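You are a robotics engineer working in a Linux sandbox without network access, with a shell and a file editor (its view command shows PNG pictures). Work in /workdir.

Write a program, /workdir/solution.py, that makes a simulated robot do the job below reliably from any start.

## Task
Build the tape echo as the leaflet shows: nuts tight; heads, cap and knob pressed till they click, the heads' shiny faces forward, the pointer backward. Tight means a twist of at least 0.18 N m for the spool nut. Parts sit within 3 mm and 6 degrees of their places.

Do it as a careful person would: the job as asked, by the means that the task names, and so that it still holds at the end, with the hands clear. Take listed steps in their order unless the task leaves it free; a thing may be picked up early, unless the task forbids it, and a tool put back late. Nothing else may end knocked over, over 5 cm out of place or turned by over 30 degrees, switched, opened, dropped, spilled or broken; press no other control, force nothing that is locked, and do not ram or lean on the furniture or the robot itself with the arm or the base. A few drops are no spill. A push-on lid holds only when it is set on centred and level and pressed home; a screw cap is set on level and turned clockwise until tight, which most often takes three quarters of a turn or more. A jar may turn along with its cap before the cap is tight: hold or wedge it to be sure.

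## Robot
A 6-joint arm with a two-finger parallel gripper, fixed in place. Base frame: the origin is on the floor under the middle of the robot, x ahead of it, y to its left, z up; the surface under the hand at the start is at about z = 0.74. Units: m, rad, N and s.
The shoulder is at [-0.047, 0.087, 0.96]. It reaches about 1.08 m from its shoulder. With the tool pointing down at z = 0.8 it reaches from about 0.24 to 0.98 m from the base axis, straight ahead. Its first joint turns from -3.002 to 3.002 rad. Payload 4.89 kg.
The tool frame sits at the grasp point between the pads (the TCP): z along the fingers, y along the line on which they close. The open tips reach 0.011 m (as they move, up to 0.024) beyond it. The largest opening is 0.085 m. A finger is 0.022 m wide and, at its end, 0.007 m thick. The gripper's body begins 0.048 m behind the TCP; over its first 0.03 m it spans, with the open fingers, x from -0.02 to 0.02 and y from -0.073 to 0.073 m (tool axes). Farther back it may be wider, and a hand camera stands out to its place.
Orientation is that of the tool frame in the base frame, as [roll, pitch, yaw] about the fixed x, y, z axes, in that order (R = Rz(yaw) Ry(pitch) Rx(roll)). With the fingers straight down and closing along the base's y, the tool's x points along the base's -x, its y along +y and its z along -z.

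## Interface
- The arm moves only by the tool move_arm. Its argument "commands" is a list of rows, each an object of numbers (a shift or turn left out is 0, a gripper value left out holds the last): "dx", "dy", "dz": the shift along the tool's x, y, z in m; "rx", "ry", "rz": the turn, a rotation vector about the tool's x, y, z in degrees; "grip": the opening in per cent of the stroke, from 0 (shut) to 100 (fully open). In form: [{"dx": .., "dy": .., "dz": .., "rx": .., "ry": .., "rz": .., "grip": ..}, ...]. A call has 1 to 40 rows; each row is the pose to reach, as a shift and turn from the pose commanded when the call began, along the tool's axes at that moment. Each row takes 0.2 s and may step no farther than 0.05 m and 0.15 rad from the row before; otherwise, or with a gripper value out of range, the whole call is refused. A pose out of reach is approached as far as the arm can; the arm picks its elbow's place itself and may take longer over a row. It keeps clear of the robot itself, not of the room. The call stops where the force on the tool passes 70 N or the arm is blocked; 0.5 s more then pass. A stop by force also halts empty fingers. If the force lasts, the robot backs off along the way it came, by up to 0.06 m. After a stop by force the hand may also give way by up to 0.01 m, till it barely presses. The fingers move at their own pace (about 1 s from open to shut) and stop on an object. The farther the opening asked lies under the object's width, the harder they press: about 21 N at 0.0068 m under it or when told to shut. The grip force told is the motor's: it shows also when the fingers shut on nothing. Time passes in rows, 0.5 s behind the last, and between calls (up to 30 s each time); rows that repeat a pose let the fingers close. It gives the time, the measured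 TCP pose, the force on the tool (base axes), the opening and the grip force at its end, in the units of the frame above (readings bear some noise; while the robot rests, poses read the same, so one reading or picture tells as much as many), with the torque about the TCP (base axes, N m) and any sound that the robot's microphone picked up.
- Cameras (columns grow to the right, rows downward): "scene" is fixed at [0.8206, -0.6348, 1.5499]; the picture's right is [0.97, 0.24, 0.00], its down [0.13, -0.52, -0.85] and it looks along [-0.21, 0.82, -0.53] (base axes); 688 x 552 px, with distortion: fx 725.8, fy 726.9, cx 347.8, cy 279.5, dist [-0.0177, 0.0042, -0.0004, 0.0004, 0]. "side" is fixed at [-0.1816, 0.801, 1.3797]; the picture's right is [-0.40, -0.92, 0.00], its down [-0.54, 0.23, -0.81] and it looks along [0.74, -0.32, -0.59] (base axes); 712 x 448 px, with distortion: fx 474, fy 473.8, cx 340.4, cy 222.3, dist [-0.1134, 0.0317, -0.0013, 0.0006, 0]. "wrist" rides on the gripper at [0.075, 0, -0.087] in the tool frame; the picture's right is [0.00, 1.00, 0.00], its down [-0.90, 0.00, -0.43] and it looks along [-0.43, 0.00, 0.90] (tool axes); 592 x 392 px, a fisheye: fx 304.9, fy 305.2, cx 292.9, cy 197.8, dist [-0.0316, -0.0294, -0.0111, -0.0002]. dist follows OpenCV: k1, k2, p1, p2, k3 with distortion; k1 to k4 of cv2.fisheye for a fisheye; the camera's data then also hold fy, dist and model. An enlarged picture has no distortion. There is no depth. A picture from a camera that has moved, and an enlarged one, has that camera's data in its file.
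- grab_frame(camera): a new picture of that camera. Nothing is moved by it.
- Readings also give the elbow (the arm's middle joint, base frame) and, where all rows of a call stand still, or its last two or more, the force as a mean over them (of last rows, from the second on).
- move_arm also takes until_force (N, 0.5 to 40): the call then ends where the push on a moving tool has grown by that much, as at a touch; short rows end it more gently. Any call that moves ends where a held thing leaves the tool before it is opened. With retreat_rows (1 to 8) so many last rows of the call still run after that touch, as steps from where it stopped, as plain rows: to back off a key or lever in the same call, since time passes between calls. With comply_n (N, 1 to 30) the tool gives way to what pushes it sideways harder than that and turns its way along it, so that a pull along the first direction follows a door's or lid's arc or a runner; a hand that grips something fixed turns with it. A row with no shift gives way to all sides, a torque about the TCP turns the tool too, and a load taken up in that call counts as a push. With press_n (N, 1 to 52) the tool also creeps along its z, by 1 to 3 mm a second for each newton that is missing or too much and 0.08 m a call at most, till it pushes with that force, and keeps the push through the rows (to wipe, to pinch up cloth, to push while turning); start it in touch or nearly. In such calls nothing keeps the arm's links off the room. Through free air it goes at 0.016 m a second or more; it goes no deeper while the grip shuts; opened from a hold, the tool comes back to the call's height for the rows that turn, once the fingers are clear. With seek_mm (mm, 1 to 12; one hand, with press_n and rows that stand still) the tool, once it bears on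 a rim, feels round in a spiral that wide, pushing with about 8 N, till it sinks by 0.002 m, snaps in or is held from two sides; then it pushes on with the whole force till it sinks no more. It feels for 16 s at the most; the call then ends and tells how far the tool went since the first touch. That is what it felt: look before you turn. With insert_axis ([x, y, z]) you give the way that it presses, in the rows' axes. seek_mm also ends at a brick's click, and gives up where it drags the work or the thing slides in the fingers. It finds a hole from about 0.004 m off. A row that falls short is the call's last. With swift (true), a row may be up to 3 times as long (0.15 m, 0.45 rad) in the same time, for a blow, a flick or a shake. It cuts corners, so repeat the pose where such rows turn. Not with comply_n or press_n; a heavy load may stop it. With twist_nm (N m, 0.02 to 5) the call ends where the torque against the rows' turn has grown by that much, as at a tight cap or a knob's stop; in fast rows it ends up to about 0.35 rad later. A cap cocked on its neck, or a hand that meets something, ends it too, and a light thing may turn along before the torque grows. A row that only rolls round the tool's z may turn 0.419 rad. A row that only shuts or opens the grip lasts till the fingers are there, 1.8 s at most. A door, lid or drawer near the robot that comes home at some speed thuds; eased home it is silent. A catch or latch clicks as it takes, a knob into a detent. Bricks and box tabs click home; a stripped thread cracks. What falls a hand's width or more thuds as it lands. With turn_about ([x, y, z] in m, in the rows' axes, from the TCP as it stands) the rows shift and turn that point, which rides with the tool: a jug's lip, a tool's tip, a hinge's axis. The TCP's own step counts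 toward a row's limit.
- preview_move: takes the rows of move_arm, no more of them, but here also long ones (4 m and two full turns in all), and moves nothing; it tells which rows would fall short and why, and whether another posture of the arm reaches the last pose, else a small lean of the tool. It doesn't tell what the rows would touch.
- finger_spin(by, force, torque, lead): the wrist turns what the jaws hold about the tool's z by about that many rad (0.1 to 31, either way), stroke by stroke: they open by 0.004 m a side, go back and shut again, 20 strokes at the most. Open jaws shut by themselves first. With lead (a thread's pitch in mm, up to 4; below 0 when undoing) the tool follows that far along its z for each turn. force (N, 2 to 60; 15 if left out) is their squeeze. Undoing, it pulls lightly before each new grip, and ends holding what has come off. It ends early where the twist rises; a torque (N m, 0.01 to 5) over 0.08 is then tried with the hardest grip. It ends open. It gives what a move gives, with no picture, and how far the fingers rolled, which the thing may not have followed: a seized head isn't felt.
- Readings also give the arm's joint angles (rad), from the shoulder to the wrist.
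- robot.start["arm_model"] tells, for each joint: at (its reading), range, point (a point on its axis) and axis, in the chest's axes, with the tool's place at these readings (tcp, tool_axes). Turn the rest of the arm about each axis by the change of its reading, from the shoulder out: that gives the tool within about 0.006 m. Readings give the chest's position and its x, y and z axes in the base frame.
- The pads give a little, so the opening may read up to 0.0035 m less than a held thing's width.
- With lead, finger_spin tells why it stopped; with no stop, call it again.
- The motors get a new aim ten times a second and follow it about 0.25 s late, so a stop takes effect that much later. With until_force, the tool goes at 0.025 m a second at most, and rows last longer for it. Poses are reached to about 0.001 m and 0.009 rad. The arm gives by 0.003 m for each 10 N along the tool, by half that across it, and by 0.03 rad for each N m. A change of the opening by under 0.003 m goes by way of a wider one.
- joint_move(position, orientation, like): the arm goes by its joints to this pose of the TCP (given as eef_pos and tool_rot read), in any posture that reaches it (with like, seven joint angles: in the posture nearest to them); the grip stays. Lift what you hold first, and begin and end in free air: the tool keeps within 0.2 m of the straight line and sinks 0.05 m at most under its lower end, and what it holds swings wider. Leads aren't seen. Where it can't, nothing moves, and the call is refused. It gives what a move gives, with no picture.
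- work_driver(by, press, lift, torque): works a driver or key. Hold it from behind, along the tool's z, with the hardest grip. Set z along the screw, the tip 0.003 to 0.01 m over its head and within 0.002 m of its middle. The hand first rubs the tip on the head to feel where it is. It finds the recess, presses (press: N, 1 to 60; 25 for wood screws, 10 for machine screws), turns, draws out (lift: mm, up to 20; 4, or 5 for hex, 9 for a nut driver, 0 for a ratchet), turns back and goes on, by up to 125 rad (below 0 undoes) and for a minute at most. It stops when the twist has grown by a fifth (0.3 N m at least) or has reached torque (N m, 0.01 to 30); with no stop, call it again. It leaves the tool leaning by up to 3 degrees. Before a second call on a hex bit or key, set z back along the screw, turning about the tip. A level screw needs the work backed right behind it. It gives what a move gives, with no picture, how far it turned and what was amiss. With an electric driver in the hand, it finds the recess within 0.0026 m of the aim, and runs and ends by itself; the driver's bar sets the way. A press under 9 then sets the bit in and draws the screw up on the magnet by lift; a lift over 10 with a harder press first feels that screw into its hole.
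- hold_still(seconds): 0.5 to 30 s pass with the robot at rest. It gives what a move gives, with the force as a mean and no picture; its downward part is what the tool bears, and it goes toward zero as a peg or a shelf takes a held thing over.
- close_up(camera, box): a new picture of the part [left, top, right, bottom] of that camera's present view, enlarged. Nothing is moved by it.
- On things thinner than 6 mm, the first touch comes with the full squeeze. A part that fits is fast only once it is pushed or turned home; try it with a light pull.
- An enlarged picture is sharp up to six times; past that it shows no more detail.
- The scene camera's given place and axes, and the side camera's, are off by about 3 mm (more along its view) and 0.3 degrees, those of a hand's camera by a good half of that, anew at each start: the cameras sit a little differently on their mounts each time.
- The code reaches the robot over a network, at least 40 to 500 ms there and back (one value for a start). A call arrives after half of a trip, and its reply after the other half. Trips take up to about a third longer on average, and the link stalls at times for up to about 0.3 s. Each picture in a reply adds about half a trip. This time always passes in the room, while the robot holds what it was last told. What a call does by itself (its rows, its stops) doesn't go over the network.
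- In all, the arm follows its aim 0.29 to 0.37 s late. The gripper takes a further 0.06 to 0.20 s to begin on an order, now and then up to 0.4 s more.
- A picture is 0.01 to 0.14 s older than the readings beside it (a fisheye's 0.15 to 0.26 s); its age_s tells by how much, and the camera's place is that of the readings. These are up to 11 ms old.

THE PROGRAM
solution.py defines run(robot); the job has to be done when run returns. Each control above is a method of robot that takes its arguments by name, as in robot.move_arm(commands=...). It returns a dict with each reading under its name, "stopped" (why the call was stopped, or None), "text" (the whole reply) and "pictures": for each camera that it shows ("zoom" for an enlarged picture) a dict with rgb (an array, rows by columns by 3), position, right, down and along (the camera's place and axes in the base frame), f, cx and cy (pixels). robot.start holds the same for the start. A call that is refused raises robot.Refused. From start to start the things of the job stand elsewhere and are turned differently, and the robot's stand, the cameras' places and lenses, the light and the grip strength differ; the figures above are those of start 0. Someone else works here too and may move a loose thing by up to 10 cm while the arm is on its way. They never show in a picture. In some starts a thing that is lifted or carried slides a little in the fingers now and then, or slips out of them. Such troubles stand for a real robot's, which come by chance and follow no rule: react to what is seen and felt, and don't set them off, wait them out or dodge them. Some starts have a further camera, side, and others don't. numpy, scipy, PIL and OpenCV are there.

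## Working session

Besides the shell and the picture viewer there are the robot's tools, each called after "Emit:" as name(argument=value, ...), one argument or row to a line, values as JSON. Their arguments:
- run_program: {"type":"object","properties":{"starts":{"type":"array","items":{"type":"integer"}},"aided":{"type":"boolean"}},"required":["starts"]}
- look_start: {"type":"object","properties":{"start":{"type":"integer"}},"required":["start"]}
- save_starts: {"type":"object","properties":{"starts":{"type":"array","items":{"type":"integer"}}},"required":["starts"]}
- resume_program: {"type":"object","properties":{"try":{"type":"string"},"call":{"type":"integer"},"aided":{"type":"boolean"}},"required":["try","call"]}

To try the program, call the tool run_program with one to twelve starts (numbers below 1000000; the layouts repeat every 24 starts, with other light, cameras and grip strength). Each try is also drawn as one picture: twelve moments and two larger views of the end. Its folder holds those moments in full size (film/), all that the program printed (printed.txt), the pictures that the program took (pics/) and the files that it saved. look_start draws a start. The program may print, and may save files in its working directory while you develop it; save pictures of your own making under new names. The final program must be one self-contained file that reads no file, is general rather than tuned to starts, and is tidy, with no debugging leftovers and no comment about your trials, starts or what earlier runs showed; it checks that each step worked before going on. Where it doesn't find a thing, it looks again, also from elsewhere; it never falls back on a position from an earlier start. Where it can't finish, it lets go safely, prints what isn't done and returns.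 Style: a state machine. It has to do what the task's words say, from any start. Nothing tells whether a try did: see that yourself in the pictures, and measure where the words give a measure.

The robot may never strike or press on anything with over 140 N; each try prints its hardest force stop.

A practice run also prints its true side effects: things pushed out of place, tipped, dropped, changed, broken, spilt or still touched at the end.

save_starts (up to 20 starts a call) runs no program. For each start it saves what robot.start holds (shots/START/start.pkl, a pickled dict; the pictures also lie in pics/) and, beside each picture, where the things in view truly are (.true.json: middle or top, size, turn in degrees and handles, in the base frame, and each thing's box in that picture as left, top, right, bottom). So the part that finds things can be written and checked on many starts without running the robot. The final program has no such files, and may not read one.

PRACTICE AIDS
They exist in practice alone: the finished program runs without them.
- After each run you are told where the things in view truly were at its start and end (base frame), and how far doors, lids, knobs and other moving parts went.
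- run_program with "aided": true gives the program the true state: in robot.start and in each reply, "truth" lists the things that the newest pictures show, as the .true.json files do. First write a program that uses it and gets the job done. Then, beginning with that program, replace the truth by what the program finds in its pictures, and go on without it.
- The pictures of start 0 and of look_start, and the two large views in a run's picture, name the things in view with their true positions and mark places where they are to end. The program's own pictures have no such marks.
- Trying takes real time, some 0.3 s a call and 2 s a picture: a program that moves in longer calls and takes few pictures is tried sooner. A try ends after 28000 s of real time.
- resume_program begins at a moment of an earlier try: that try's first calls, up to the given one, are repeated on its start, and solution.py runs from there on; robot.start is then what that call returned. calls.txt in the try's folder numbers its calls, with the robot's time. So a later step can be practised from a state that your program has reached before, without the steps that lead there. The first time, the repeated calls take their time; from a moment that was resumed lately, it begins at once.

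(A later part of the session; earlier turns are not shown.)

Emit:
run_program(
  starts=[56,57,58,59,60,61,62,63,64,65,66,67],
)

```text
start 56: the program ran to its end; ended at 1099 s after 495 calls; force stops 0; side effects: none; picture: runs/025_start56/film.png
truly, at the start (base frame, m): head cover middle [0.487, 0.781, 0.761], turned 38.0 degrees; guide roller middle [0.809, 0.13, 0.75], turned -33.0 degrees; guide roller middle [0.843, 0.382, 0.76], turned 33.0 degrees; guide roller middle [0.779, 0.105, 0.748], turned -29.0 degrees; capstan sleeve middle [0.851, 0.304, 0.761], turned 32.0 degrees; pinch roller middle [0.607, 0.312, 0.748], turned 9.0 degrees; full spool middle [0.548, 0.647, 0.758], turned -45.0 degrees; empty spool middle [0.548, 0.249, 0.746], turned 43.0 degrees; erase head middle [0.482, 0.623, 0.762], turned 78.0 degrees; record head middle [0.302, 0.614, 0.75], turned 123.0 degrees; play head middle [0.383, 0.674, 0.762], turned -174.0 degrees; roller cap middle [0.945, 0.341, 0.747], turned -112.0 degrees; spool nut middle [0.515, 0.598, 0.758], turned 151.0 degrees; spool nut middle [0.911, 0.367, 0.746], turned -42.0 degrees; speed knob middle [0.827, 0.24, 0.761], turned 166.0 degrees
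truly, at the end (base frame, m): head cover middle [0.591, 0.447, 0.816], turned -45.0 degrees; guide roller middle [0.711, 0.382, 0.814], turned 107.0 degrees; guide roller middle [0.552, 0.54, 0.814], turned 18.0 degrees; guide roller middle [0.526, 0.493, 0.814], turned -16.0 degrees; capstan sleeve middle [0.671, 0.407, 0.815], turned 65.0 degrees; pinch roller middle [0.653, 0.389, 0.814], turned -6.0 degrees; full spool middle [0.617, 0.557, 0.814], turned -61.0 degrees; empty spool middle [0.727, 0.446, 0.814], turned 57.0 degrees; erase head middle [0.57, 0.468, 0.813], turned -45.0 degrees; record head middle [0.592, 0.447, 0.813], turned -45.0 degrees; play head middle [0.613, 0.426, 0.813], turned -46.0 degrees; roller cap middle [0.653, 0.39, 0.831], turned -69.0 degrees; spool nut middle [0.727, 0.447, 0.827], turned 91.0 degrees; spool nut middle [0.617, 0.557, 0.827], turned -37.0 degrees; speed knob middle [0.675, 0.505, 0.815], turned -47.0 degrees; sliding door middle [0.828, 0.643, 1.041], slid to 0.97 (shut 0.0, open 0.97)
truly, parts that move: sliding door slides from 0 (shut) to 970 (open) mm: 970 at the start, 970 to 970 on the way, 970 at the end
FIND_DECK SURVEY . . . ins pic car car ins che . . ins pic ins pic SET_DOWN . . . . . . ins pic SET_DOWN ins pic car ins SCREW che ins pic car ins SCREW che . REVIEW real 2251 s

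start 57: the program ran to its end; ended at 1075 s after 471 calls; force stops 0; side effects: none; picture: runs/025_start57/film.png
truly, at the start (base frame, m): head cover middle [0.481, 0.552, 0.766], turned -45.0 degrees; guide roller middle [0.958, 0.296, 0.748], turned -170.0 degrees; guide roller middle [0.689, 0.162, 0.75], turned -74.0 degrees; guide roller middle [0.785, 0.197, 0.76], turned -78.0 degrees; capstan sleeve middle [0.976, 0.208, 0.761], turned 10.0 degrees; pinch roller middle [0.851, 0.161, 0.76], turned -3.0 degrees; full spool middle [0.583, 0.541, 0.758], turned -45.0 degrees; empty spool middle [0.883, 0.226, 0.758], turned -58.0 degrees; erase head middle [0.629, 0.209, 0.75], turned -176.0 degrees; record head middle [0.397, 0.51, 0.762], turned -89.0 degrees; play head middle [0.346, 0.522, 0.75], turned -160.0 degrees; roller cap middle [0.753, 0.09, 0.747], turned -170.0 degrees; spool nut middle [0.504, 0.616, 0.758], turned 56.0 degrees; spool nut middle [0.95, 0.073, 0.746], turned 43.0 degrees; speed knob middle [0.908, 0.028, 0.749], turned 38.0 degrees
truly, at the end (base frame, m): head cover middle [0.627, 0.34, 0.816], turned -45.0 degrees; guide roller middle [0.56, 0.388, 0.814], turned -127.0 degrees; guide roller middle [0.746, 0.276, 0.814], turned 114.0 degrees; guide roller middle [0.588, 0.434, 0.814], turned -83.0 degrees; capstan sleeve middle [0.706, 0.301, 0.815], turned 33.0 degrees; pinch roller middle [0.689, 0.283, 0.814], turned -20.0 degrees; full spool middle [0.653, 0.451, 0.814], turned -49.0 degrees; empty spool middle [0.763, 0.341, 0.814], turned -63.0 degrees; erase head middle [0.606, 0.362, 0.813], turned -45.0 degrees; record head middle [0.627, 0.341, 0.813], turned -45.0 degrees;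 play head middle [0.648, 0.32, 0.813], turned -45.0 degrees; roller cap middle [0.689, 0.284, 0.831], turned -164.0 degrees; spool nut middle [0.763, 0.341, 0.827], turned -23.0 degrees; spool nut middle [0.653, 0.451, 0.827], turned 78.0 degrees; speed knob middle [0.711, 0.399, 0.815], turned -43.0 degrees; tape echo deck middle [0.675, 0.364, 0.793], turned -45.0 degrees
truly, parts that move: sliding door slides from 0 (shut) to 970 (open) mm: 970 at the start, 970 to 970 on the way, 970 at the end
FIND_DECK SURVEY ins pic ins . . . . ins pic SET_DOWN . . ins pic SET_DOWN . . . ins . . . ins pic car ins SCREW che ins pic car ins SCREW che . REVIEW real 2162 s

start 58: the program ran to its end; ended at 995 s after 444 calls; force stops 0; side effects: none; picture: runs/025_start58/film.png
truly, at the start (base frame, m): head cover middle [0.31, 0.664, 0.761], turned -46.0 degrees; guide roller middle [0.786, 0.217, 0.76], turned -2.0 degrees; guide roller middle [0.867, 0.156, 0.748], turned -139.0 degrees; guide roller middle [0.667, 0.213, 0.748], turned -105.0 degrees; capstan sleeve middle [0.919, 0.165, 0.749], turned -134.0 degrees; pinch roller middle [0.935, 0.231, 0.756], turned 106.0 degrees; full spool middle [0.476, 0.698, 0.758], turned -134.0 degrees; empty spool middle [0.793, 0.297, 0.758], turned 126.0 degrees; erase head middle [0.424, 0.767, 0.762], turned 31.0 degrees; record head middle [0.52, 0.383, 0.75], turned -9.0 degrees; play head middle [0.401, 0.663, 0.762], turned 3.0 degrees; roller cap middle [0.966, 0.351, 0.747], turned 112.0 degrees; spool nut middle [0.507, 0.818, 0.746], turned -156.0 degrees; spool nut middle [0.938, 0.313, 0.758], turned -69.0 degrees; speed knob middle [0.6, 0.337, 0.749], turned -38.0 degrees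; tape echo deck middle [0.64, 0.47, 0.793], turned -45.0 degrees
truly, at the end (base frame, m): head cover middle [0.592, 0.448, 0.816], turned -45.0 degrees; guide roller middle [0.552, 0.541, 0.814], turned 1.0 degrees; guide roller middle [0.526, 0.494, 0.814], turned -114.0 degrees; guide roller middle [0.711, 0.383, 0.814], turned -90.0 degrees; capstan sleeve middle [0.671, 0.409, 0.815], turned -89.0 degrees; pinch roller middle [0.653, 0.391, 0.814], turned 87.0 degrees; full spool middle [0.617, 0.559, 0.814], turned -140.0 degrees; empty spool middle [0.728, 0.448, 0.814], turned 142.0 degrees; erase head middle [0.571, 0.469, 0.813], turned -45.0 degrees; record head middle [0.592, 0.448, 0.813], turned -45.0 degrees; play head middle [0.613, 0.427, 0.813], turned -45.0 degrees; roller cap middle [0.653, 0.391, 0.831], turned 57.0 degrees; spool nut middle [0.617, 0.558, 0.827], turned 137.0 degrees; spool nut middle [0.728, 0.448, 0.827], turned -31.0 degrees; speed knob middle [0.675, 0.506, 0.815], turned -44.0 degrees; tape echo leaflet middle [0.761, 0.591, 0.888], turned -45.0 degrees
truly, parts that move: sliding door slides from 0 (shut) to 970 (open) mm: 970 at the start, 970 to 970 on the way, 970 at the end
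FIND_DECK SURVEY . . ins pic ins . . . . . . ins pic SET_DOWN . . . . ins pic SET_DOWN ins pic car ins SCREW che ins pic SET_DOWN ins pic car ins SCREW che . REVIEW real 2127 s

start 59: the program ran to its end; ended at 1122 s after 464 calls; force stops 0; side effects: none; picture: runs/025_start59/film.png
truly, at the start (base frame, m): head cover middle [0.753, -0.389, 0.761], turned 2.0 degrees; guide roller middle [0.253, -0.759, 0.76], turned 121.0 degrees; guide roller middle [0.271, -0.655, 0.76], turned 146.0 degrees; guide roller middle [0.328, -0.836, 0.748], turned -153.0 degrees; capstan sleeve middle [0.202, -0.593, 0.749], turned -132.0 degrees; pinch roller middle [0.255, -0.531, 0.748], turned 4.0 degrees; full spool middle [0.619, -0.208, 0.758], turned 179.0 degrees; empty spool middle [0.093, -0.637, 0.746], turned 177.0 degrees; erase head middle [0.632, -0.418, 0.762], turned -72.0 degrees; record head middle [0.342, -0.413, 0.75], turned 17.0 degrees; play head middle [0.622, -0.372, 0.762], turned -1.0 degrees; roller cap middle [0.312, -0.685, 0.759], turned 54.0 degrees; spool nut middle [0.678, -0.256, 0.758], turned 148.0 degrees; spool nut middle [0.139, -0.749, 0.758], turned 11.0 degrees; speed knob middle [0.173, -0.825, 0.749], turned 55.0 degrees; tape echo deck middle [0.435, -0.534, 0.793], turned -135.0 degrees
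truly, at the end (base frame, m): head cover middle [0.412, -0.486, 0.816], turned 45.0 degrees; guide roller middle [0.506, -0.446, 0.814], turned 175.0 degrees; guide roller middle [0.347, -0.604, 0.814], turned 152.0 degrees; guide roller middle [0.459, -0.419, 0.814], turned -119.0 degrees; capstan sleeve middle [0.373, -0.565, 0.815], turned -106.0 degrees; pinch roller middle [0.355, -0.547, 0.814], turned -23.0 degrees; full spool middle [0.523, -0.511, 0.814], turned 133.0 degrees; empty spool middle [0.412, -0.622, 0.814], turned -129.0 degrees; erase head middle [0.434, -0.464, 0.813], turned -135.0 degrees; play head middle [0.391, -0.507, 0.813], turned -135.0 degrees; roller cap middle [0.355, -0.547, 0.831], turned 68.0 degrees; spool nut middle [0.412, -0.621, 0.827], turned 60.0 degrees; spool nut middle [0.523, -0.511, 0.827], turned 26.0 degrees; speed knob middle [0.47, -0.569, 0.815], turned -138.0 degrees; tape echo leaflet middle [0.556, -0.654, 0.888], turned -135.0 degrees; sliding door middle [0.607, -0.722, 1.041], slid to 0.97 (shut 0.0, open 0.97)
truly, parts that move: sliding door slides from 0 (shut) to 970 (open) mm: 970 at the start, 970 to 970 on the way, 970 at the end
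FIND_DECK SURVEY . ins pic car car ins che . . . . . . . . . . ins pic RECOVER SEARCH ins pic ins pic car ins SCREW che ins pic car ins SCREW che . REVIEW real 2251 s

start 60: the program ran to its end; ended at 1224 s after 545 calls; force stops 0; side effects: none; picture: runs/025_start60/film.png
truly, at the start (base frame, m): head cover middle [0.279, 0.672, 0.754], turned -60.0 degrees; guide roller middle [0.865, 0.427, 0.748], turned 169.0 degrees; guide roller middle [0.634, 0.262, 0.748], turned 33.0 degrees; guide roller middle [0.929, 0.278, 0.75], turned 25.0 degrees; capstan sleeve middle [0.824, 0.157, 0.749], turned -116.0 degrees; pinch roller middle [0.665, 0.32, 0.76], turned -108.0 degrees; full spool middle [0.421, 0.786, 0.758], turned -67.0 degrees; empty spool middle [0.814, 0.384, 0.758], turned 150.0 degrees; erase head middle [0.505, 0.665, 0.762], turned 11.0 degrees; record head middle [0.285, 0.745, 0.749], turned 76.0 degrees; play head middle [0.457, 0.638, 0.762], turned 132.0 degrees; roller cap middle [0.897, 0.327, 0.759], turned -1.0 degrees; spool nut middle [0.473, 0.725, 0.758], turned -177.0 degrees; spool nut middle [0.876, 0.225, 0.746], turned -121.0 degrees; speed knob middle [0.767, 0.245, 0.761], turned -135.0 degrees
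truly, at the end (base frame, m): head cover middle [0.556, 0.484, 0.816], turned -45.0 degrees; guide roller middle [0.489, 0.53, 0.814], turned -168.0 degrees; guide roller middle [0.517, 0.577, 0.814], turned 37.0 degrees; guide roller middle [0.674, 0.418, 0.814], turned 153.0 degrees; capstan sleeve middle [0.634, 0.444, 0.815], turned -73.0 degrees; pinch roller middle [0.617, 0.427, 0.814], turned 177.0 degrees; full spool middle [0.581, 0.594, 0.814], turned -93.0 degrees; empty spool middle [0.692, 0.483, 0.814], turned 146.0 degrees; erase head middle [0.535, 0.505, 0.813], turned -45.0 degrees; record head middle [0.556, 0.483, 0.813], turned -45.0 degrees; play head middle [0.577, 0.462, 0.813], turned -45.0 degrees; roller cap middle [0.617, 0.426, 0.831], turned 3.0 degrees; spool nut middle [0.692, 0.483, 0.827], turned 160.0 degrees; spool nut middle [0.581, 0.594, 0.827], turned -137.0 degrees; speed knob middle [0.639, 0.541, 0.815], turned -45.0 degrees; tape echo leaflet middle [0.725, 0.626, 0.888], turned -45.0 degrees
truly, parts that move: sliding door slides from 0 (shut) to 970 (open) mm: 970 at the start, 970 to 970 on the way, 970 at the end
FIND_DECK SURVEY . ins pic SET_DOWN RECOVER SEARCH ins pic SET_DOWN ins pic SET_DOWN . ins pic car car ins che . ins pic SET_DOWN . . ins pic SET_DOWN . ins pic ins . . . . . ins pic car ins SCREW che ins pic car ins SCREW che . REVIEW real 2494 s

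start 61: the program ran to its end; ended at 1042 s after 465 calls; force stops 0; side effects: none; picture: runs/025_start61/film.png
truly, at the start (base frame, m): head cover middle [0.296, 0.727, 0.761], turned -46.0 degrees; guide roller middle [0.767, 0.133, 0.748], turned -26.0 degrees; guide roller middle [0.64, 0.282, 0.748], turned 105.0 degrees; guide roller middle [0.766, 0.314, 0.76], turned -44.0 degrees; capstan sleeve middle [0.724, 0.372, 0.761], turned -138.0 degrees; pinch roller middle [0.881, 0.394, 0.755], turned 23.0 degrees; full spool middle [0.512, 0.683, 0.758], turned -45.0 degrees; empty spool middle [0.788, 0.386, 0.758], turned 145.0 degrees; erase head middle [0.471, 0.615, 0.762], turned -127.0 degrees; record head middle [0.281, 0.597, 0.75], turned 111.0 degrees; play head middle [0.307, 0.633, 0.75], turned -124.0 degrees; roller cap middle [0.895, 0.249, 0.747], turned -171.0 degrees; spool nut middle [0.411, 0.699, 0.758], turned 73.0 degrees; spool nut middle [0.677, 0.308, 0.758], turned -126.0 degrees; speed knob middle [0.694, 0.198, 0.749], turned 129.0 degrees
truly, at the end (base frame, m): head cover middle [0.557, 0.483, 0.816], turned -45.0 degrees; guide roller middle [0.516, 0.576, 0.814], turned -21.0 degrees; guide roller middle [0.489, 0.53, 0.814], turned 88.0 degrees; guide roller middle [0.675, 0.419, 0.814], turned -27.0 degrees; capstan sleeve middle [0.636, 0.444, 0.815], turned -114.0 degrees; pinch roller middle [0.618, 0.427, 0.814], turned 45.0 degrees; full spool middle [0.581, 0.594, 0.814], turned -49.0 degrees; empty spool middle [0.692, 0.484, 0.814], turned 149.0 degrees; erase head middle [0.535, 0.505, 0.813], turned -45.0 degrees; record head middle [0.556, 0.483, 0.813], turned -45.0 degrees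; play head middle [0.577, 0.462, 0.813], turned -45.0 degrees; roller cap middle [0.618, 0.426, 0.831], turned -163.0 degrees; spool nut middle [0.692, 0.484, 0.827], turned 11.0 degrees; spool nut middle [0.581, 0.594, 0.827], turned -140.0 degrees; speed knob middle [0.64, 0.541, 0.815], turned -47.0 degrees; tape echo deck middle [0.604, 0.506, 0.793], turned -45.0 degrees
truly, parts that move: sliding door slides from 0 (shut) to 970 (open) mm: 970 at the start, 970 to 970 on the way, 970 at the end
FIND_DECK SURVEY . . . . . . . . ins pic SET_DOWN . ins pic ins . . . ins pic car ins SCREW che ins pic car ins SCREW che . REVIEW real 2258 s

start 62: the program ran to its end; ended at 1034 s after 487 calls; force stops 0; side effects: none; picture: runs/025_start62/film.png
truly, at the start (base frame, m): head cover middle [0.448, 0.629, 0.761], turned 60.0 degrees; guide roller middle [0.639, 0.371, 0.748], turned 87.0 degrees; guide roller middle [1.007, 0.147, 0.748], turned 166.0 degrees; guide roller middle [0.837, 0.231, 0.76], turned -74.0 degrees; capstan sleeve middle [1.078, 0.229, 0.749], turned -148.0 degrees; pinch roller middle [0.958, 0.066, 0.748], turned -81.0 degrees; full spool middle [0.622, 0.574, 0.758], turned 160.0 degrees; empty spool middle [0.899, 0.313, 0.758], turned -24.0 degrees; erase head middle [0.625, 0.757, 0.75], turned -38.0 degrees; record head middle [0.623, 0.326, 0.75], turned 31.0 degrees; play head middle [0.554, 0.61, 0.762], turned 2.0 degrees; roller cap middle [0.731, 0.259, 0.747], turned -76.0 degrees; spool nut middle [0.554, 0.718, 0.758], turned -19.0 degrees; spool nut middle [0.931, 0.136, 0.758], turned -106.0 degrees; speed knob middle [0.844, 0.171, 0.755], turned 47.0 degrees
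truly, at the end (base frame, m): head cover middle [0.698, 0.411, 0.816], turned -45.0 degrees; guide roller middle [0.659, 0.504, 0.814], turned 82.0 degrees; guide roller middle [0.632, 0.458, 0.814], turned 152.0 degrees; guide roller middle [0.817, 0.346, 0.814], turned -70.0 degrees; capstan sleeve middle [0.778, 0.372, 0.815], turned -64.0 degrees; pinch roller middle [0.76, 0.354, 0.814], turned -57.0 degrees; full spool middle [0.723, 0.522, 0.814], turned 144.0 degrees; empty spool middle [0.833, 0.412, 0.814], turned -19.0 degrees; erase head middle [0.677, 0.433, 0.813], turned -45.0 degrees; record head middle [0.698, 0.412, 0.813], turned -45.0 degrees; play head middle [0.719, 0.39, 0.813], turned -45.0 degrees; roller cap middle [0.76, 0.354, 0.831], turned -53.0 degrees; spool nut middle [0.834, 0.411, 0.827], turned -86.0 degrees; spool nut middle [0.724, 0.522, 0.827], turned -89.0 degrees; speed knob middle [0.782, 0.469, 0.815], turned -44.0 degrees; tape echo deck middle [0.746, 0.434, 0.793], turned -45.0 degrees
truly, parts that move: sliding door slides from 0 (shut) to 970 (open) mm: 970 at the start, 970 to 970 on the way, 970 at the end
FIND_DECK SURVEY ins pic SET_DOWN . . ins pic ins . . ins pic SET_DOWN . . . ins pic SET_DOWN . . . . . ins pic car RECOVER SEARCH ins pic car ins SCREW che ins pic car ins SCREW che ins pic SET_DOWN . REVIEW real 2279 s

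start 63: the program ran to its end; ended at 944 s after 431 calls; force stops 0; side effects: none; picture: runs/025_start63/film.png
truly, at the start (base frame, m): head cover middle [0.31, 0.653, 0.761], turned 4.0 degrees; guide roller middle [0.93, 0.173, 0.748], turned -8.0 degrees; guide roller middle [0.537, 0.397, 0.748], turned 18.0 degrees; guide roller middle [0.595, 0.339, 0.748], turned 152.0 degrees; capstan sleeve middle [0.727, 0.266, 0.761], turned 29.0 degrees; pinch roller middle [0.95, 0.339, 0.748], turned 90.0 degrees; full spool middle [0.548, 0.647, 0.758], turned -45.0 degrees; empty spool middle [0.813, 0.288, 0.758], turned 71.0 degrees; erase head middle [0.567, 0.304, 0.75], turned -132.0 degrees; record head middle [0.491, 0.75, 0.762], turned 31.0 degrees; play head middle [0.358, 0.742, 0.751], turned -130.0 degrees; roller cap middle [0.938, 0.274, 0.759], turned -110.0 degrees; spool nut middle [0.514, 0.8, 0.746], turned -75.0 degrees; spool nut middle [0.864, 0.185, 0.758], turned -119.0 degrees; speed knob middle [0.661, 0.244, 0.749], turned 109.0 degrees; tape echo deck middle [0.64, 0.47, 0.793], turned -45.0 degrees
truly, at the end (base frame, m): head cover middle [0.593, 0.447, 0.816], turned -45.0 degrees; guide roller middle [0.526, 0.494, 0.814], turned -25.0 degrees; guide roller middle [0.711, 0.381, 0.814], turned -19.0 degrees; guide roller middle [0.553, 0.541, 0.814], turned -175.0 degrees; capstan sleeve middle [0.672, 0.407, 0.815], turned 45.0 degrees; pinch roller middle [0.654, 0.389, 0.814], turned 65.0 degrees; full spool middle [0.617, 0.558, 0.814], turned -49.0 degrees; empty spool middle [0.728, 0.447, 0.814], turned 86.0 degrees; erase head middle [0.571, 0.468, 0.813], turned -45.0 degrees; record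 head middle [0.592, 0.447, 0.813], turned -45.0 degrees; play head middle [0.613, 0.426, 0.813], turned -45.0 degrees; roller cap middle [0.653, 0.39, 0.831], turned -46.0 degrees; spool nut middle [0.617, 0.557, 0.827], turned -161.0 degrees; spool nut middle [0.728, 0.447, 0.827], turned -104.0 degrees; speed knob middle [0.675, 0.505, 0.815], turned -44.0 degrees; tape echo deck middle [0.64, 0.47, 0.793], turned -45.0 degrees
truly, parts that move: sliding door slides from 0 (shut) to 970 (open) mm: 970 at the start, 970 to 970 on the way, 970 at the end
FIND_DECK SURVEY . . ins pic SET_DOWN . . . . . . . . . . ins pic car ins SCREW che ins pic car ins SCREW che . REVIEW real 2015 s

start 64: the program ran to its end; ended at 1084 s after 504 calls; force stops 0; side effects: none; picture: runs/025_start64/film.png
truly, at the start (base frame, m): head cover middle [0.368, 0.697, 0.766], turned 47.0 degrees; guide roller middle [0.892, 0.305, 0.76], turned -105.0 degrees; guide roller middle [0.828, 0.139, 0.748], turned 86.0 degrees; guide roller middle [0.469, 0.421, 0.748], turned -132.0 degrees; capstan sleeve middle [0.884, 0.372, 0.761], turned 18.0 degrees; pinch roller middle [0.662, 0.321, 0.76], turned 179.0 degrees; full spool middle [0.446, 0.781, 0.758], turned -154.0 degrees; empty spool middle [0.877, 0.207, 0.746], turned -152.0 degrees; erase head middle [0.431, 0.58, 0.762], turned -45.0 degrees; record head middle [0.293, 0.704, 0.762], turned 139.0 degrees; play head middle [0.544, 0.687, 0.762], turned -62.0 degrees; roller cap middle [0.771, 0.23, 0.759], turned -9.0 degrees; spool nut middle [0.482, 0.619, 0.758], turned 13.0 degrees; spool nut middle [0.699, 0.264, 0.758], turned 43.0 degrees; speed knob middle [0.559, 0.38, 0.749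], turned -108.0 degrees; tape echo deck middle [0.605, 0.506, 0.793], turned -45.0 degrees
truly, at the end (base frame, m): head cover middle [0.557, 0.482, 0.816], turned -45.0 degrees; guide roller middle [0.675, 0.417, 0.814], turned -52.0 degrees; guide roller middle [0.489, 0.529, 0.814], turned 82.0 degrees; guide roller middle [0.516, 0.576, 0.814], turned -96.0 degrees; capstan sleeve middle [0.635, 0.443, 0.815], turned 28.0 degrees; pinch roller middle [0.617, 0.426, 0.814], turned 93.0 degrees; full spool middle [0.581, 0.593, 0.814], turned -159.0 degrees; empty spool middle [0.692, 0.483, 0.814], turned -147.0 degrees; erase head middle [0.535, 0.504, 0.813], turned -45.0 degrees; record head middle [0.556, 0.483, 0.813], turned -45.0 degrees; play head middle [0.577, 0.461, 0.813], turned -45.0 degrees; roller cap middle [0.618, 0.425, 0.831], turned 26.0 degrees; spool nut middle [0.692, 0.483, 0.827], turned -39.0 degrees; spool nut middle [0.582, 0.593, 0.827], turned 76.0 degrees; speed knob middle [0.64, 0.541, 0.815], turned -46.0 degrees; tape echo leaflet middle [0.725, 0.626, 0.888], turned -45.0 degrees
truly, parts that move: sliding door slides from 0 (shut) to 970 (open) mm: 970 at the start, 970 to 970 on the way, 970 at the end
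FIND_DECK SURVEY . ins pic car car ins che ins pic SET_DOWN . . . . . ins pic car RECOVER SEARCH ins pic SET_DOWN . . . . . ins pic car ins SCREW che ins pic car ins SCREW che . REVIEW real 2309 s

start 65: the program ran to its end; ended at 908 s after 405 calls; force stops 0; side effects: none; picture: runs/025_start65/film.png
truly, at the start (base frame, m): head cover middle [0.421, 0.673, 0.761], turned 148.0 degrees; guide roller middle [0.979, 0.247, 0.76], turned 131.0 degrees; guide roller middle [0.84, 0.078, 0.748], turned -140.0 degrees; guide roller middle [0.869, 0.309, 0.76], turned 162.0 degrees; capstan sleeve middle [0.961, 0.121, 0.749], turned 40.0 degrees; pinch roller middle [0.986, 0.319, 0.748], turned -112.0 degrees; full spool middle [0.535, 0.774, 0.746], turned 126.0 degrees; empty spool middle [0.691, 0.185, 0.746], turned 72.0 degrees; erase head middle [0.484, 0.718, 0.762], turned -165.0 degrees; record head middle [0.35, 0.662, 0.749], turned -156.0 degrees; play head middle [0.532, 0.651, 0.762], turned 54.0 degrees; roller cap middle [0.933, 0.258, 0.759], turned -5.0 degrees; spool nut middle [0.375, 0.588, 0.758], turned 168.0 degrees; spool nut middle [0.895, 0.112, 0.746], turned -29.0 degrees; speed knob middle [0.764, 0.122, 0.749], turned -156.0 degrees
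truly, at the end (base frame, m): head cover middle [0.628, 0.412, 0.816], turned 134.0 degrees; guide roller middle [0.746, 0.347, 0.814], turned -176.0 degrees; guide roller middle [0.588, 0.506, 0.814], turned -134.0 degrees; guide roller middle [0.561, 0.46, 0.814], turned 138.0 degrees; capstan sleeve middle [0.707, 0.373, 0.815], turned 44.0 degrees; pinch roller middle [0.689, 0.356, 0.814], turned -88.0 degrees; full spool middle [0.653, 0.523, 0.814], turned 70.0 degrees; empty spool middle [0.763, 0.412, 0.814], turned 77.0 degrees; erase head middle [0.606, 0.434, 0.813], turned -45.0 degrees; record head middle [0.627, 0.413, 0.813], turned -44.0 degrees; play head middle [0.648, 0.391, 0.813], turned -45.0 degrees; roller cap middle [0.689, 0.355, 0.831], turned -10.0 degrees; spool nut middle [0.763, 0.412, 0.827], turned 131.0 degrees; spool nut middle [0.653, 0.523, 0.827], turned -43.0 degrees; speed knob middle [0.711, 0.47, 0.815], turned -47.0 degrees; tape echo leaflet middle [0.796, 0.555, 0.888], turned -45.0 degrees
truly, parts that move: sliding door slides from 0 (shut) to 970 (open) mm: 970 at the start, 970 to 970 on the way, 970 at the end
FIND_DECK SURVEY . ins pic SET_DOWN . . . . . . . ins pic SET_DOWN . . . . ins pic car ins SCREW che ins pic car ins SCREW che . REVIEW real 1972 s

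start 66: the program ran to its end; ended at 1046 s after 483 calls; force stops 0; side effects: none; picture: runs/025_start66/film.png
truly, at the start (base frame, m): head cover middle [0.305, 0.722, 0.761], turned -47.0 degrees; guide roller middle [0.775, 0.404, 0.76], turned -101.0 degrees; guide roller middle [0.72, 0.246, 0.76], turned 128.0 degrees; guide roller middle [0.731, 0.194, 0.748], turned 134.0 degrees; capstan sleeve middle [0.821, 0.364, 0.761], turned 130.0 degrees; pinch roller middle [0.799, 0.162, 0.755], turned -103.0 degrees; full spool middle [0.399, 0.778, 0.758], turned 42.0 degrees; empty spool middle [0.944, 0.411, 0.746], turned -132.0 degrees; erase head middle [0.518, 0.419, 0.75], turned 79.0 degrees; record head middle [0.29, 0.632, 0.75], turned 134.0 degrees; play head middle [0.424, 0.718, 0.762], turned -45.0 degrees; roller cap middle [0.512, 0.366, 0.747], turned -10.0 degrees; spool nut middle [0.471, 0.618, 0.758], turned 29.0 degrees; spool nut middle [0.599, 0.295, 0.746], turned 133.0 degrees; speed knob middle [0.902, 0.298, 0.761], turned 157.0 degrees
truly, at the end (base frame, m): head cover middle [0.556, 0.483, 0.816], turned -45.0 degrees; guide roller middle [0.517, 0.575, 0.814], turned -70.0 degrees; guide roller middle [0.491, 0.529, 0.814], turned 122.0 degrees; guide roller middle [0.675, 0.417, 0.814], turned 142.0 degrees; capstan sleeve middle [0.635, 0.443, 0.815], turned 124.0 degrees; pinch roller middle [0.618, 0.425, 0.814], turned -35.0 degrees; full spool middle [0.582, 0.593, 0.814], turned 38.0 degrees; empty spool middle [0.693, 0.482, 0.814], turned -87.0 degrees; erase head middle [0.536, 0.504, 0.813], turned -45.0 degrees; record head middle [0.557, 0.482, 0.813], turned -45.0 degrees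; play head middle [0.578, 0.461, 0.813], turned -45.0 degrees; roller cap middle [0.618, 0.425, 0.831], turned 14.0 degrees; spool nut middle [0.693, 0.482, 0.827], turned 1.0 degrees; spool nut middle [0.582, 0.593, 0.827], turned 128.0 degrees; speed knob middle [0.64, 0.54, 0.815], turned -46.0 degrees; tape echo deck middle [0.605, 0.505, 0.793], turned -45.0 degrees
truly, parts that move: sliding door slides from 0 (shut) to 970 (open) mm: 970 at the start, 970 to 970 on the way, 970 at the end
FIND_DECK SURVEY . . . . . . . . . . . ins pic SET_DOWN . ins pic car ins SCREW che ins pic car ins SCREW che . REVIEW real 2189 s

start 67: the program ran to its end; ended at 1226 s after 479 calls; force stops 0; side effects: none; picture: runs/025_start67/film.png
truly, at the start (base frame, m): head cover middle [0.36, 0.857, 0.761], turned -16.0 degrees; guide roller middle [0.936, 0.367, 0.748], turned 18.0 degrees; guide roller middle [0.804, 0.206, 0.748], turned 69.0 degrees; guide roller middle [0.858, 0.331, 0.76], turned -114.0 degrees; capstan sleeve middle [0.774, 0.273, 0.761], turned 128.0 degrees; pinch roller middle [0.87, 0.24, 0.748], turned -113.0 degrees; full spool middle [0.505, 0.899, 0.746], turned -129.0 degrees; empty spool middle [0.725, 0.389, 0.758], turned -13.0 degrees; erase head middle [0.47, 0.482, 0.75], turned 136.0 degrees; record head middle [0.259, 0.788, 0.749], turned -46.0 degrees; play head middle [0.265, 0.699, 0.75], turned 30.0 degrees; roller cap middle [0.591, 0.4, 0.747], turned -96.0 degrees; spool nut middle [0.455, 0.742, 0.758], turned 177.0 degrees; spool nut middle [0.899, 0.513, 0.746], turned 158.0 degrees; speed knob middle [0.817, 0.409, 0.761], turned -118.0 degrees; tape echo deck middle [0.605, 0.576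, 0.793], turned -45.0 degrees
truly, at the end (base frame, m): head cover middle [0.556, 0.553, 0.816], turned -45.0 degrees; guide roller middle [0.675, 0.487, 0.814], turned 0.0 degrees; guide roller middle [0.49, 0.6, 0.814], turned 62.0 degrees; guide roller middle [0.518, 0.647, 0.814], turned -63.0 degrees; capstan sleeve middle [0.636, 0.513, 0.815], turned 133.0 degrees; pinch roller middle [0.618, 0.495, 0.814], turned -128.0 degrees; full spool middle [0.582, 0.664, 0.814], turned -175.0 degrees; empty spool middle [0.692, 0.553, 0.814], turned -19.0 degrees; erase head middle [0.535, 0.574, 0.813], turned -46.0 degrees; record head middle [0.557, 0.553, 0.813], turned -45.0 degrees; play head middle [0.578, 0.532, 0.813], turned -45.0 degrees; roller cap middle [0.618, 0.496, 0.831], turned -81.0 degrees; spool nut middle [0.692, 0.553, 0.827], turned 127.0 degrees; spool nut middle [0.582, 0.663, 0.827], turned -150.0 degrees; speed knob middle [0.64, 0.611, 0.815], turned -45.0 degrees; tape echo leaflet middle [0.725, 0.697, 0.888], turned -45.0 degrees
truly, parts that move: sliding door slides from 0 (shut) to 970 (open) mm: 970 at the start, 970 to 970 on the way, 970 at the end
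FIND_DECK SURVEY . ins pic SET_DOWN . . . . . ins pic SET_DOWN . . . . ins pic SET_DOWN . . ins pic SET_DOWN RECOVER SET_DOWN RECOVER SET_DOWN RECOVER SET_DOWN ins pic car ins SCREW che ins pic car ins SCREW che . REVIEW real 2404 s
```

```bash
cd /workdir; cat dev/audit.py | head -50; python3 dev/audit.py 025 | cut -c1-260
```

```text
import sys,glob,re
for run in sys.argv[1:]:
  for d in sorted(glob.glob('/workdir/runs/%s_*'%run)):
    L=open(d+'/log.txt').read().split('\n'); st=''; snaps=[]; tw=[]; other=[]; F=0
    for l in L:
        if l and not l.startswith(' '): st=l.split('[')[0].strip()
        if 'heard:' in l:
            h=l.split('heard:')[1].split('|')[0].strip()
            (snaps if h.startswith('snap') else other).append(st.split()[-2][:4]+st.split()[-1][:4] if h.startswith('snap') else (st,h))
        m=re.search(r'comma=38 twist=([\d.]+)',l)
        if m: tw.append(m.group(1)+('!' if 'torque grew' in l else 'x'))
        if 'left the tool' in l or 'leaves' in l: other.append((st,'left'))
        m=re.search(r' F \[([^\]]*)\]',l)
        if m: F=max(F,sum(float(x)**2 for x in m.group(1).split(','))**.5)
    print(d[-12:],snaps,tw,other,'Fmax %.0f'%F)
/025_start56 ['erashead', 'recohead', 'playhead', 'rollcap', 'speeknob'] ['0.34!', '0.32!'] [('PICK guide roller', 'left')] Fmax 12
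/025_start57 ['erashead', 'recohead', 'playhead', 'rollcap', 'speeknob'] ['0.34!', '0.36!'] [] Fmax 13
/025_start58 ['erashead', 'recohead', 'playhead', 'rollcap', 'speeknob'] ['0.34!', '0.33!'] [] Fmax 15
/025_start59 ['erashead', 'recohead', 'playhead', 'rollcap', 'speeknob'] ['0.38!', '0.32!'] [('RECOVER spool nut', 'left')] Fmax 13
/025_start60 ['erashead', 'recohead', 'playhead', 'rollcap', 'speeknob'] ['0.36!', '0.34!'] [('SET_DOWN record head', 'left')] Fmax 13
/025_start61 ['erashead', 'recohead', 'playhead', 'rollcap', 'speeknob'] ['0.33!', '0.31!'] [] Fmax 13
/025_start62 ['erashead', 'recohead', 'playhead', 'rollcap', 'speeknob'] ['0.33!', '0.32!'] [('CARRY spool nut', 'thud'), ('CARRY spool nut', 'left')] Fmax 13
/025_start63 ['erashead', 'recohead', 'playhead', 'rollcap', 'speeknob'] ['0.34!', '0.31!'] [] Fmax 12
/025_start64 ['erashead', 'recohead', 'playhead', 'rollcap', 'speeknob'] ['0.31!', '0.27!'] [('CARRY capstan sleeve', 'left')] Fmax 20
/025_start65 ['erashead', 'recohead', 'playhead', 'rollcap', 'speeknob'] ['0.28!', '0.32!'] [] Fmax 12
/025_start66 ['erashead', 'recohead', 'playhead', 'rollcap', 'speeknob'] ['0.34!', '0.38!'] [] Fmax 14
/025_start67 ['erashead', 'recohead', 'playhead', 'rollcap', 'speeknob'] ['0.33!', '0.39!'] [] Fmax 12
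```

```bash
cd /workdir; awk '/^INSPECT spool nut/{p=1} p' runs/025_start67/log.txt | head -70 | cut -c1-220
```

```text
INSPECT spool nut [real 1636 s, robot 826 s]
    833.8 move_ comma=25 -> [252.8, 86.0, 21.3] F [0.14, 0.24, -0.18] Tz 0.02 gap 85.2 g 0.1 q6 2.72 
    picture 98
   recognise FLAT spool nut sc 0.89 w 0.546 at [251.9, 166.2, -56.0] tilt 0.0 yaw 45.4
    picture 99
PICK spool nut [real 1652 s, robot 834 s]
   grasp direct False askew False tool tilt 30 tip [0.2, 1.3, 9.7] width 26.0 open 38.0 goal [257.9, 157.7, -32.0]
    842.6 move_ comma=9 -> [272.2, 137.7, 13.4] F [0.21, 0.24, 0.13] Tz 0.03 gap 37.5 g 0.0 q6 2.07 
    picture 100
   fresh FLAT spool nut sc 0.93 w 0.552 at [251.4, 166.4, -56.0] tilt 0.0 yaw 45.4
    844.7 move_ comma=1 -> [272.3, 137.7, 11.4] F [-0.4, 0.5, 0.3] Tz -0.01 gap 37.5 g 0.1 q6 2.07 
    848.2 move_ comma=12 until=7 -> [256.9, 158.1, -32.4] F [-0.6, 0.2, 0.4] Tz 0.01 gap 37.5 g 0.1 q6 2.10 
    849.9 move_ comma=1 -> [256.9, 158.1, -32.1] F [-0.07, -0.08, 0.34] Tz 0.02 gap 24.7 g 32.5 q6 2.09 
    852.2 move_ comma=6 -> [256.8, 158.2, 17.4] F [-0.3, -0.7, -0.1] Tz 0.03 gap 24.7 g 33.2 q6 2.09 
SET_DOWN spool nut [real 1670 s, robot 852 s]
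RECOVER spool nut [real 1673 s, robot 852 s]
    855.9 move_ comma=2 -> [256.7, 158.1, 17.2] F [-0.22, 0.04, 0.15] Tz 0.0 gap 24.7 g 32.9 q6 2.09 
    858.2 move_ comma=4 until=15 -> [257.1, 157.9, 47.0] F [-0.3, 0.7, -0.6] Tz -0.04 gap 24.7 g 32.8 q6 2.09 
SET_DOWN spool nut [real 1681 s, robot 858 s]
RECOVER spool nut [real 1683 s, robot 858 s]
    861.7 move_ comma=2 -> [257.1, 157.9, 46.9] F [0.45, 0.17, 0.03] Tz 0.01 gap 24.7 g 32.7 q6 2.09 
    864.0 move_ comma=4 until=15 -> [257.4, 157.8, 77.7] F [0.0, -0.3, -0.3] Tz 0.02 gap 24.7 g 32.5 q6 2.09 
SET_DOWN spool nut [real 1689 s, robot 864 s]
RECOVER spool nut [real 1692 s, robot 864 s]
    867.5 move_ comma=2 -> [257.4, 158.0, 77.8] F [-0.36, 0.2, -0.13] Tz 0.0 gap 24.7 g 32.3 q6 2.09 
    869.8 move_ comma=4 until=15 -> [256.2, 158.0, 107.8] F [-0.2, 0.6, -0.5] Tz 0.0 gap 24.7 g 32.6 q6 2.09 
SET_DOWN spool nut [real 1699 s, robot 870 s]
    874.9 move_ comma=19 -> [188.8, 37.1, 4.6] F [0.59, 0.2, -0.57] Tz 0.0 gap 24.7 g 33.4 q6 1.29 
    picture 101
   in_hand FLAT spool nut sc 0.88 w 0.498 at [179.5, 39.7, -18.1] tilt 0.6 yaw 85.6
     change [0.1, -0.0, -0.9] [0.0, 0.2, 0.0]
    882.0 move_ comma=15 until=5 -> [189.1, 38.0, -20.0] F [0.3, -0.3, 0.1] Tz 0.0 gap 24.7 g 32.9 q6 1.29 stopped in row 15: the force on the tool changed by as much as was asked; the commanded pose now lies on the r
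    883.9 move_ comma=1 -> [189.1, 38.0, -20.0] F [-0.07, -0.17, 0.03] Tz 0.0 gap 38.3 g 0.0 q6 1.29 
    885.9 move_ comma=5 -> [213.2, 30.5, 23.9] F [0.5, 0.0, -0.7] Tz -0.02 gap 38.3 g 0.0 q6 1.26 
INSPECT spool nut [real 1730 s, robot 886 s]
    891.0 move_ comma=16 -> [182.7, 51.0, 66.6] F [0.1, 0.19, -0.06] Tz -0.02 gap 84.9 g 0.1 q6 -0.09 
    picture 102
   recognise FLAT spool nut sc 0.77 w 0.488 at [180.1, 40.6, -44.0] tilt 0.0 yaw 45.5
   recognise FLAT spool nut sc 0.38 w 0.229 at [179.8, 41.7, -37.0] tilt 90.0 yaw 82.7
    picture 103
PICK spool nut [real 1744 s, robot 891 s]
   grasp direct True askew False tool tilt 0 tip [-0.0, 0.0, 3.5] width 26.0 open 38.0 goal [180.1, 40.6, -23.0]
    900.0 move_ comma=11 -> [180.3, 40.6, 27.0] F [0.05, 0.11, -0.36] Tz -0.01 gap 38.4 g 0.2 q6 0.79 
    picture 104
   fresh FLAT spool nut sc 0.84 w 0.536 at [180.4, 40.8, -44.0] tilt 0.0 yaw 45.5
    904.2 move_ comma=12 until=7 -> [180.4, 40.6, -23.1] F [0.2, -0.3, 0.6] Tz 0.01 gap 38.4 g 0.1 q6 0.79 
    905.9 move_ comma=1 -> [180.4, 40.8, -22.9] F [0.07, 0.0, -0.04] Tz -0.01 gap 24.7 g 32.3 q6 0.78 
    908.2 move_ comma=6 -> [181.4, 40.4, 27.3] F [-0.4, 0.6, 0.7] Tz 0.01 gap 24.7 g 32.7 q6 0.78 
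CARRY spool nut [real 1764 s, robot 908 s]
    912.5 move_ comma=15 -> [-75.3, 46.6, 74.6] F [0.18, 0.16, -0.66] Tz -0.01 gap 24.7 g 32.3 q6 0.48 
    picture 105
   in_hand FLAT spool nut sc 0.87 w 0.510 at [-75.6, 46.3, 53.7] tilt 0.4 yaw 80.1
     change [0.6, 0.0, -0.0] [-0.0, 0.1, 0.0]
INSERT spool nut [real 1779 s, robot 912 s]
    917.2 move_ comma=3 until=7 -> [-79.2, 45.2, 61.7] F [0.6, -0.2, -0.8] Tz -0.01 gap 24.7 g 32.3 q6 0.49 
    918.5 move_ comma=1 -> [-78.3, 45.9, 62.8] F [-1.3, -0.3, -0.1] Tz 0.01 gap 24.7 g 32.9 q6 0.49 
    919.8 move_ comma=1 -> [-77.7, 46.8, 62.7] F [0.7, 0.2, -0.6] Tz 0.0 gap 24.7 g 33.0 q6 0.48 
    922.3 move_ comma=11 until=8 -> [-78.5, 46.2, 51.6] F [-0.4, -0.2, 0.2] Tz 0.01 gap 24.7 g 33.0 q6 0.49 stopped in row 8: the force on the tool changed by as much as was asked; the commanded pose now lies on the ro
    923.8 move_ comma=1 -> [-78.4, 46.3, 51.6] F [0.28, -0.19, -0.14] Tz 0.0 gap 34.2 g 0.1 q6 0.49 
SCREW spool nut [real 1799 s, robot 924 s]
    925.0 move_ comma=1 until=7 -> [-78.4, 46.3, 51.6] F [-0.8, 0.1, 0.4] Tz -0.01 gap 34.2 g 0.0 q6 0.49 
    927.9 move_ comma=9 -> [-78.3, 46.3, 52.2] F [0.0, 0.9, 0.2] Tz -0.01 gap 34.2 g 0.1 q6 -2.90 
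    929.6 move_ comma=1 -> [-78.7, 46.4, 52.4] F [-0.48, 0.95, 0.49] Tz 0.0 gap 26.2 g 33.1 q6 -2.90 
    933.7 move_ comma=15 twist=0.12 -> [-79.2, 46.2, 51.7] F [-3.9, 2.8, 0.9] Tz -0.01 gap 26.2 g 33.1 q6 2.90 
    935.3 move_ comma=1 -> [-77.7, 46.3, 51.7] F [-0.49, 0.27, 0.09] Tz 0.02 gap 33.5 g 0.0 q6 2.89 
    939.4 move_ comma=15 -> [-78.1, 46.3, 51.8] F [-0.1, -0.7, 0.3] Tz 0.01 gap 33.5 g 0.0 q6 -2.90 
    941.1 move_ comma=1 -> [-78.5, 46.8, 52.2] F [-0.43, 1.17, 0.35] Tz 0.0 gap 26.2 g 32.7 q6 -2.90 
    945.2 move_ comma=15 twist=0.12 -> [-79.2, 46.6, 51.1] F [-0.5, 3.9, 0.7] Tz 0.01 gap 26.2 g 32.4 q6 2.90 
    946.8 move_ comma=1 -> [-78.3, 45.9, 52.4] F [-0.37, 0.88, -0.61] Tz 0.01 gap 33.7 g 0.1 q6 2.89 
    950.9 move_ comma=15 -> [-78.5, 46.0, 52.8] F [1.2, 0.1, 0.1] Tz 0.02 gap 33.7 g 0.1 q6 -2.90 
```

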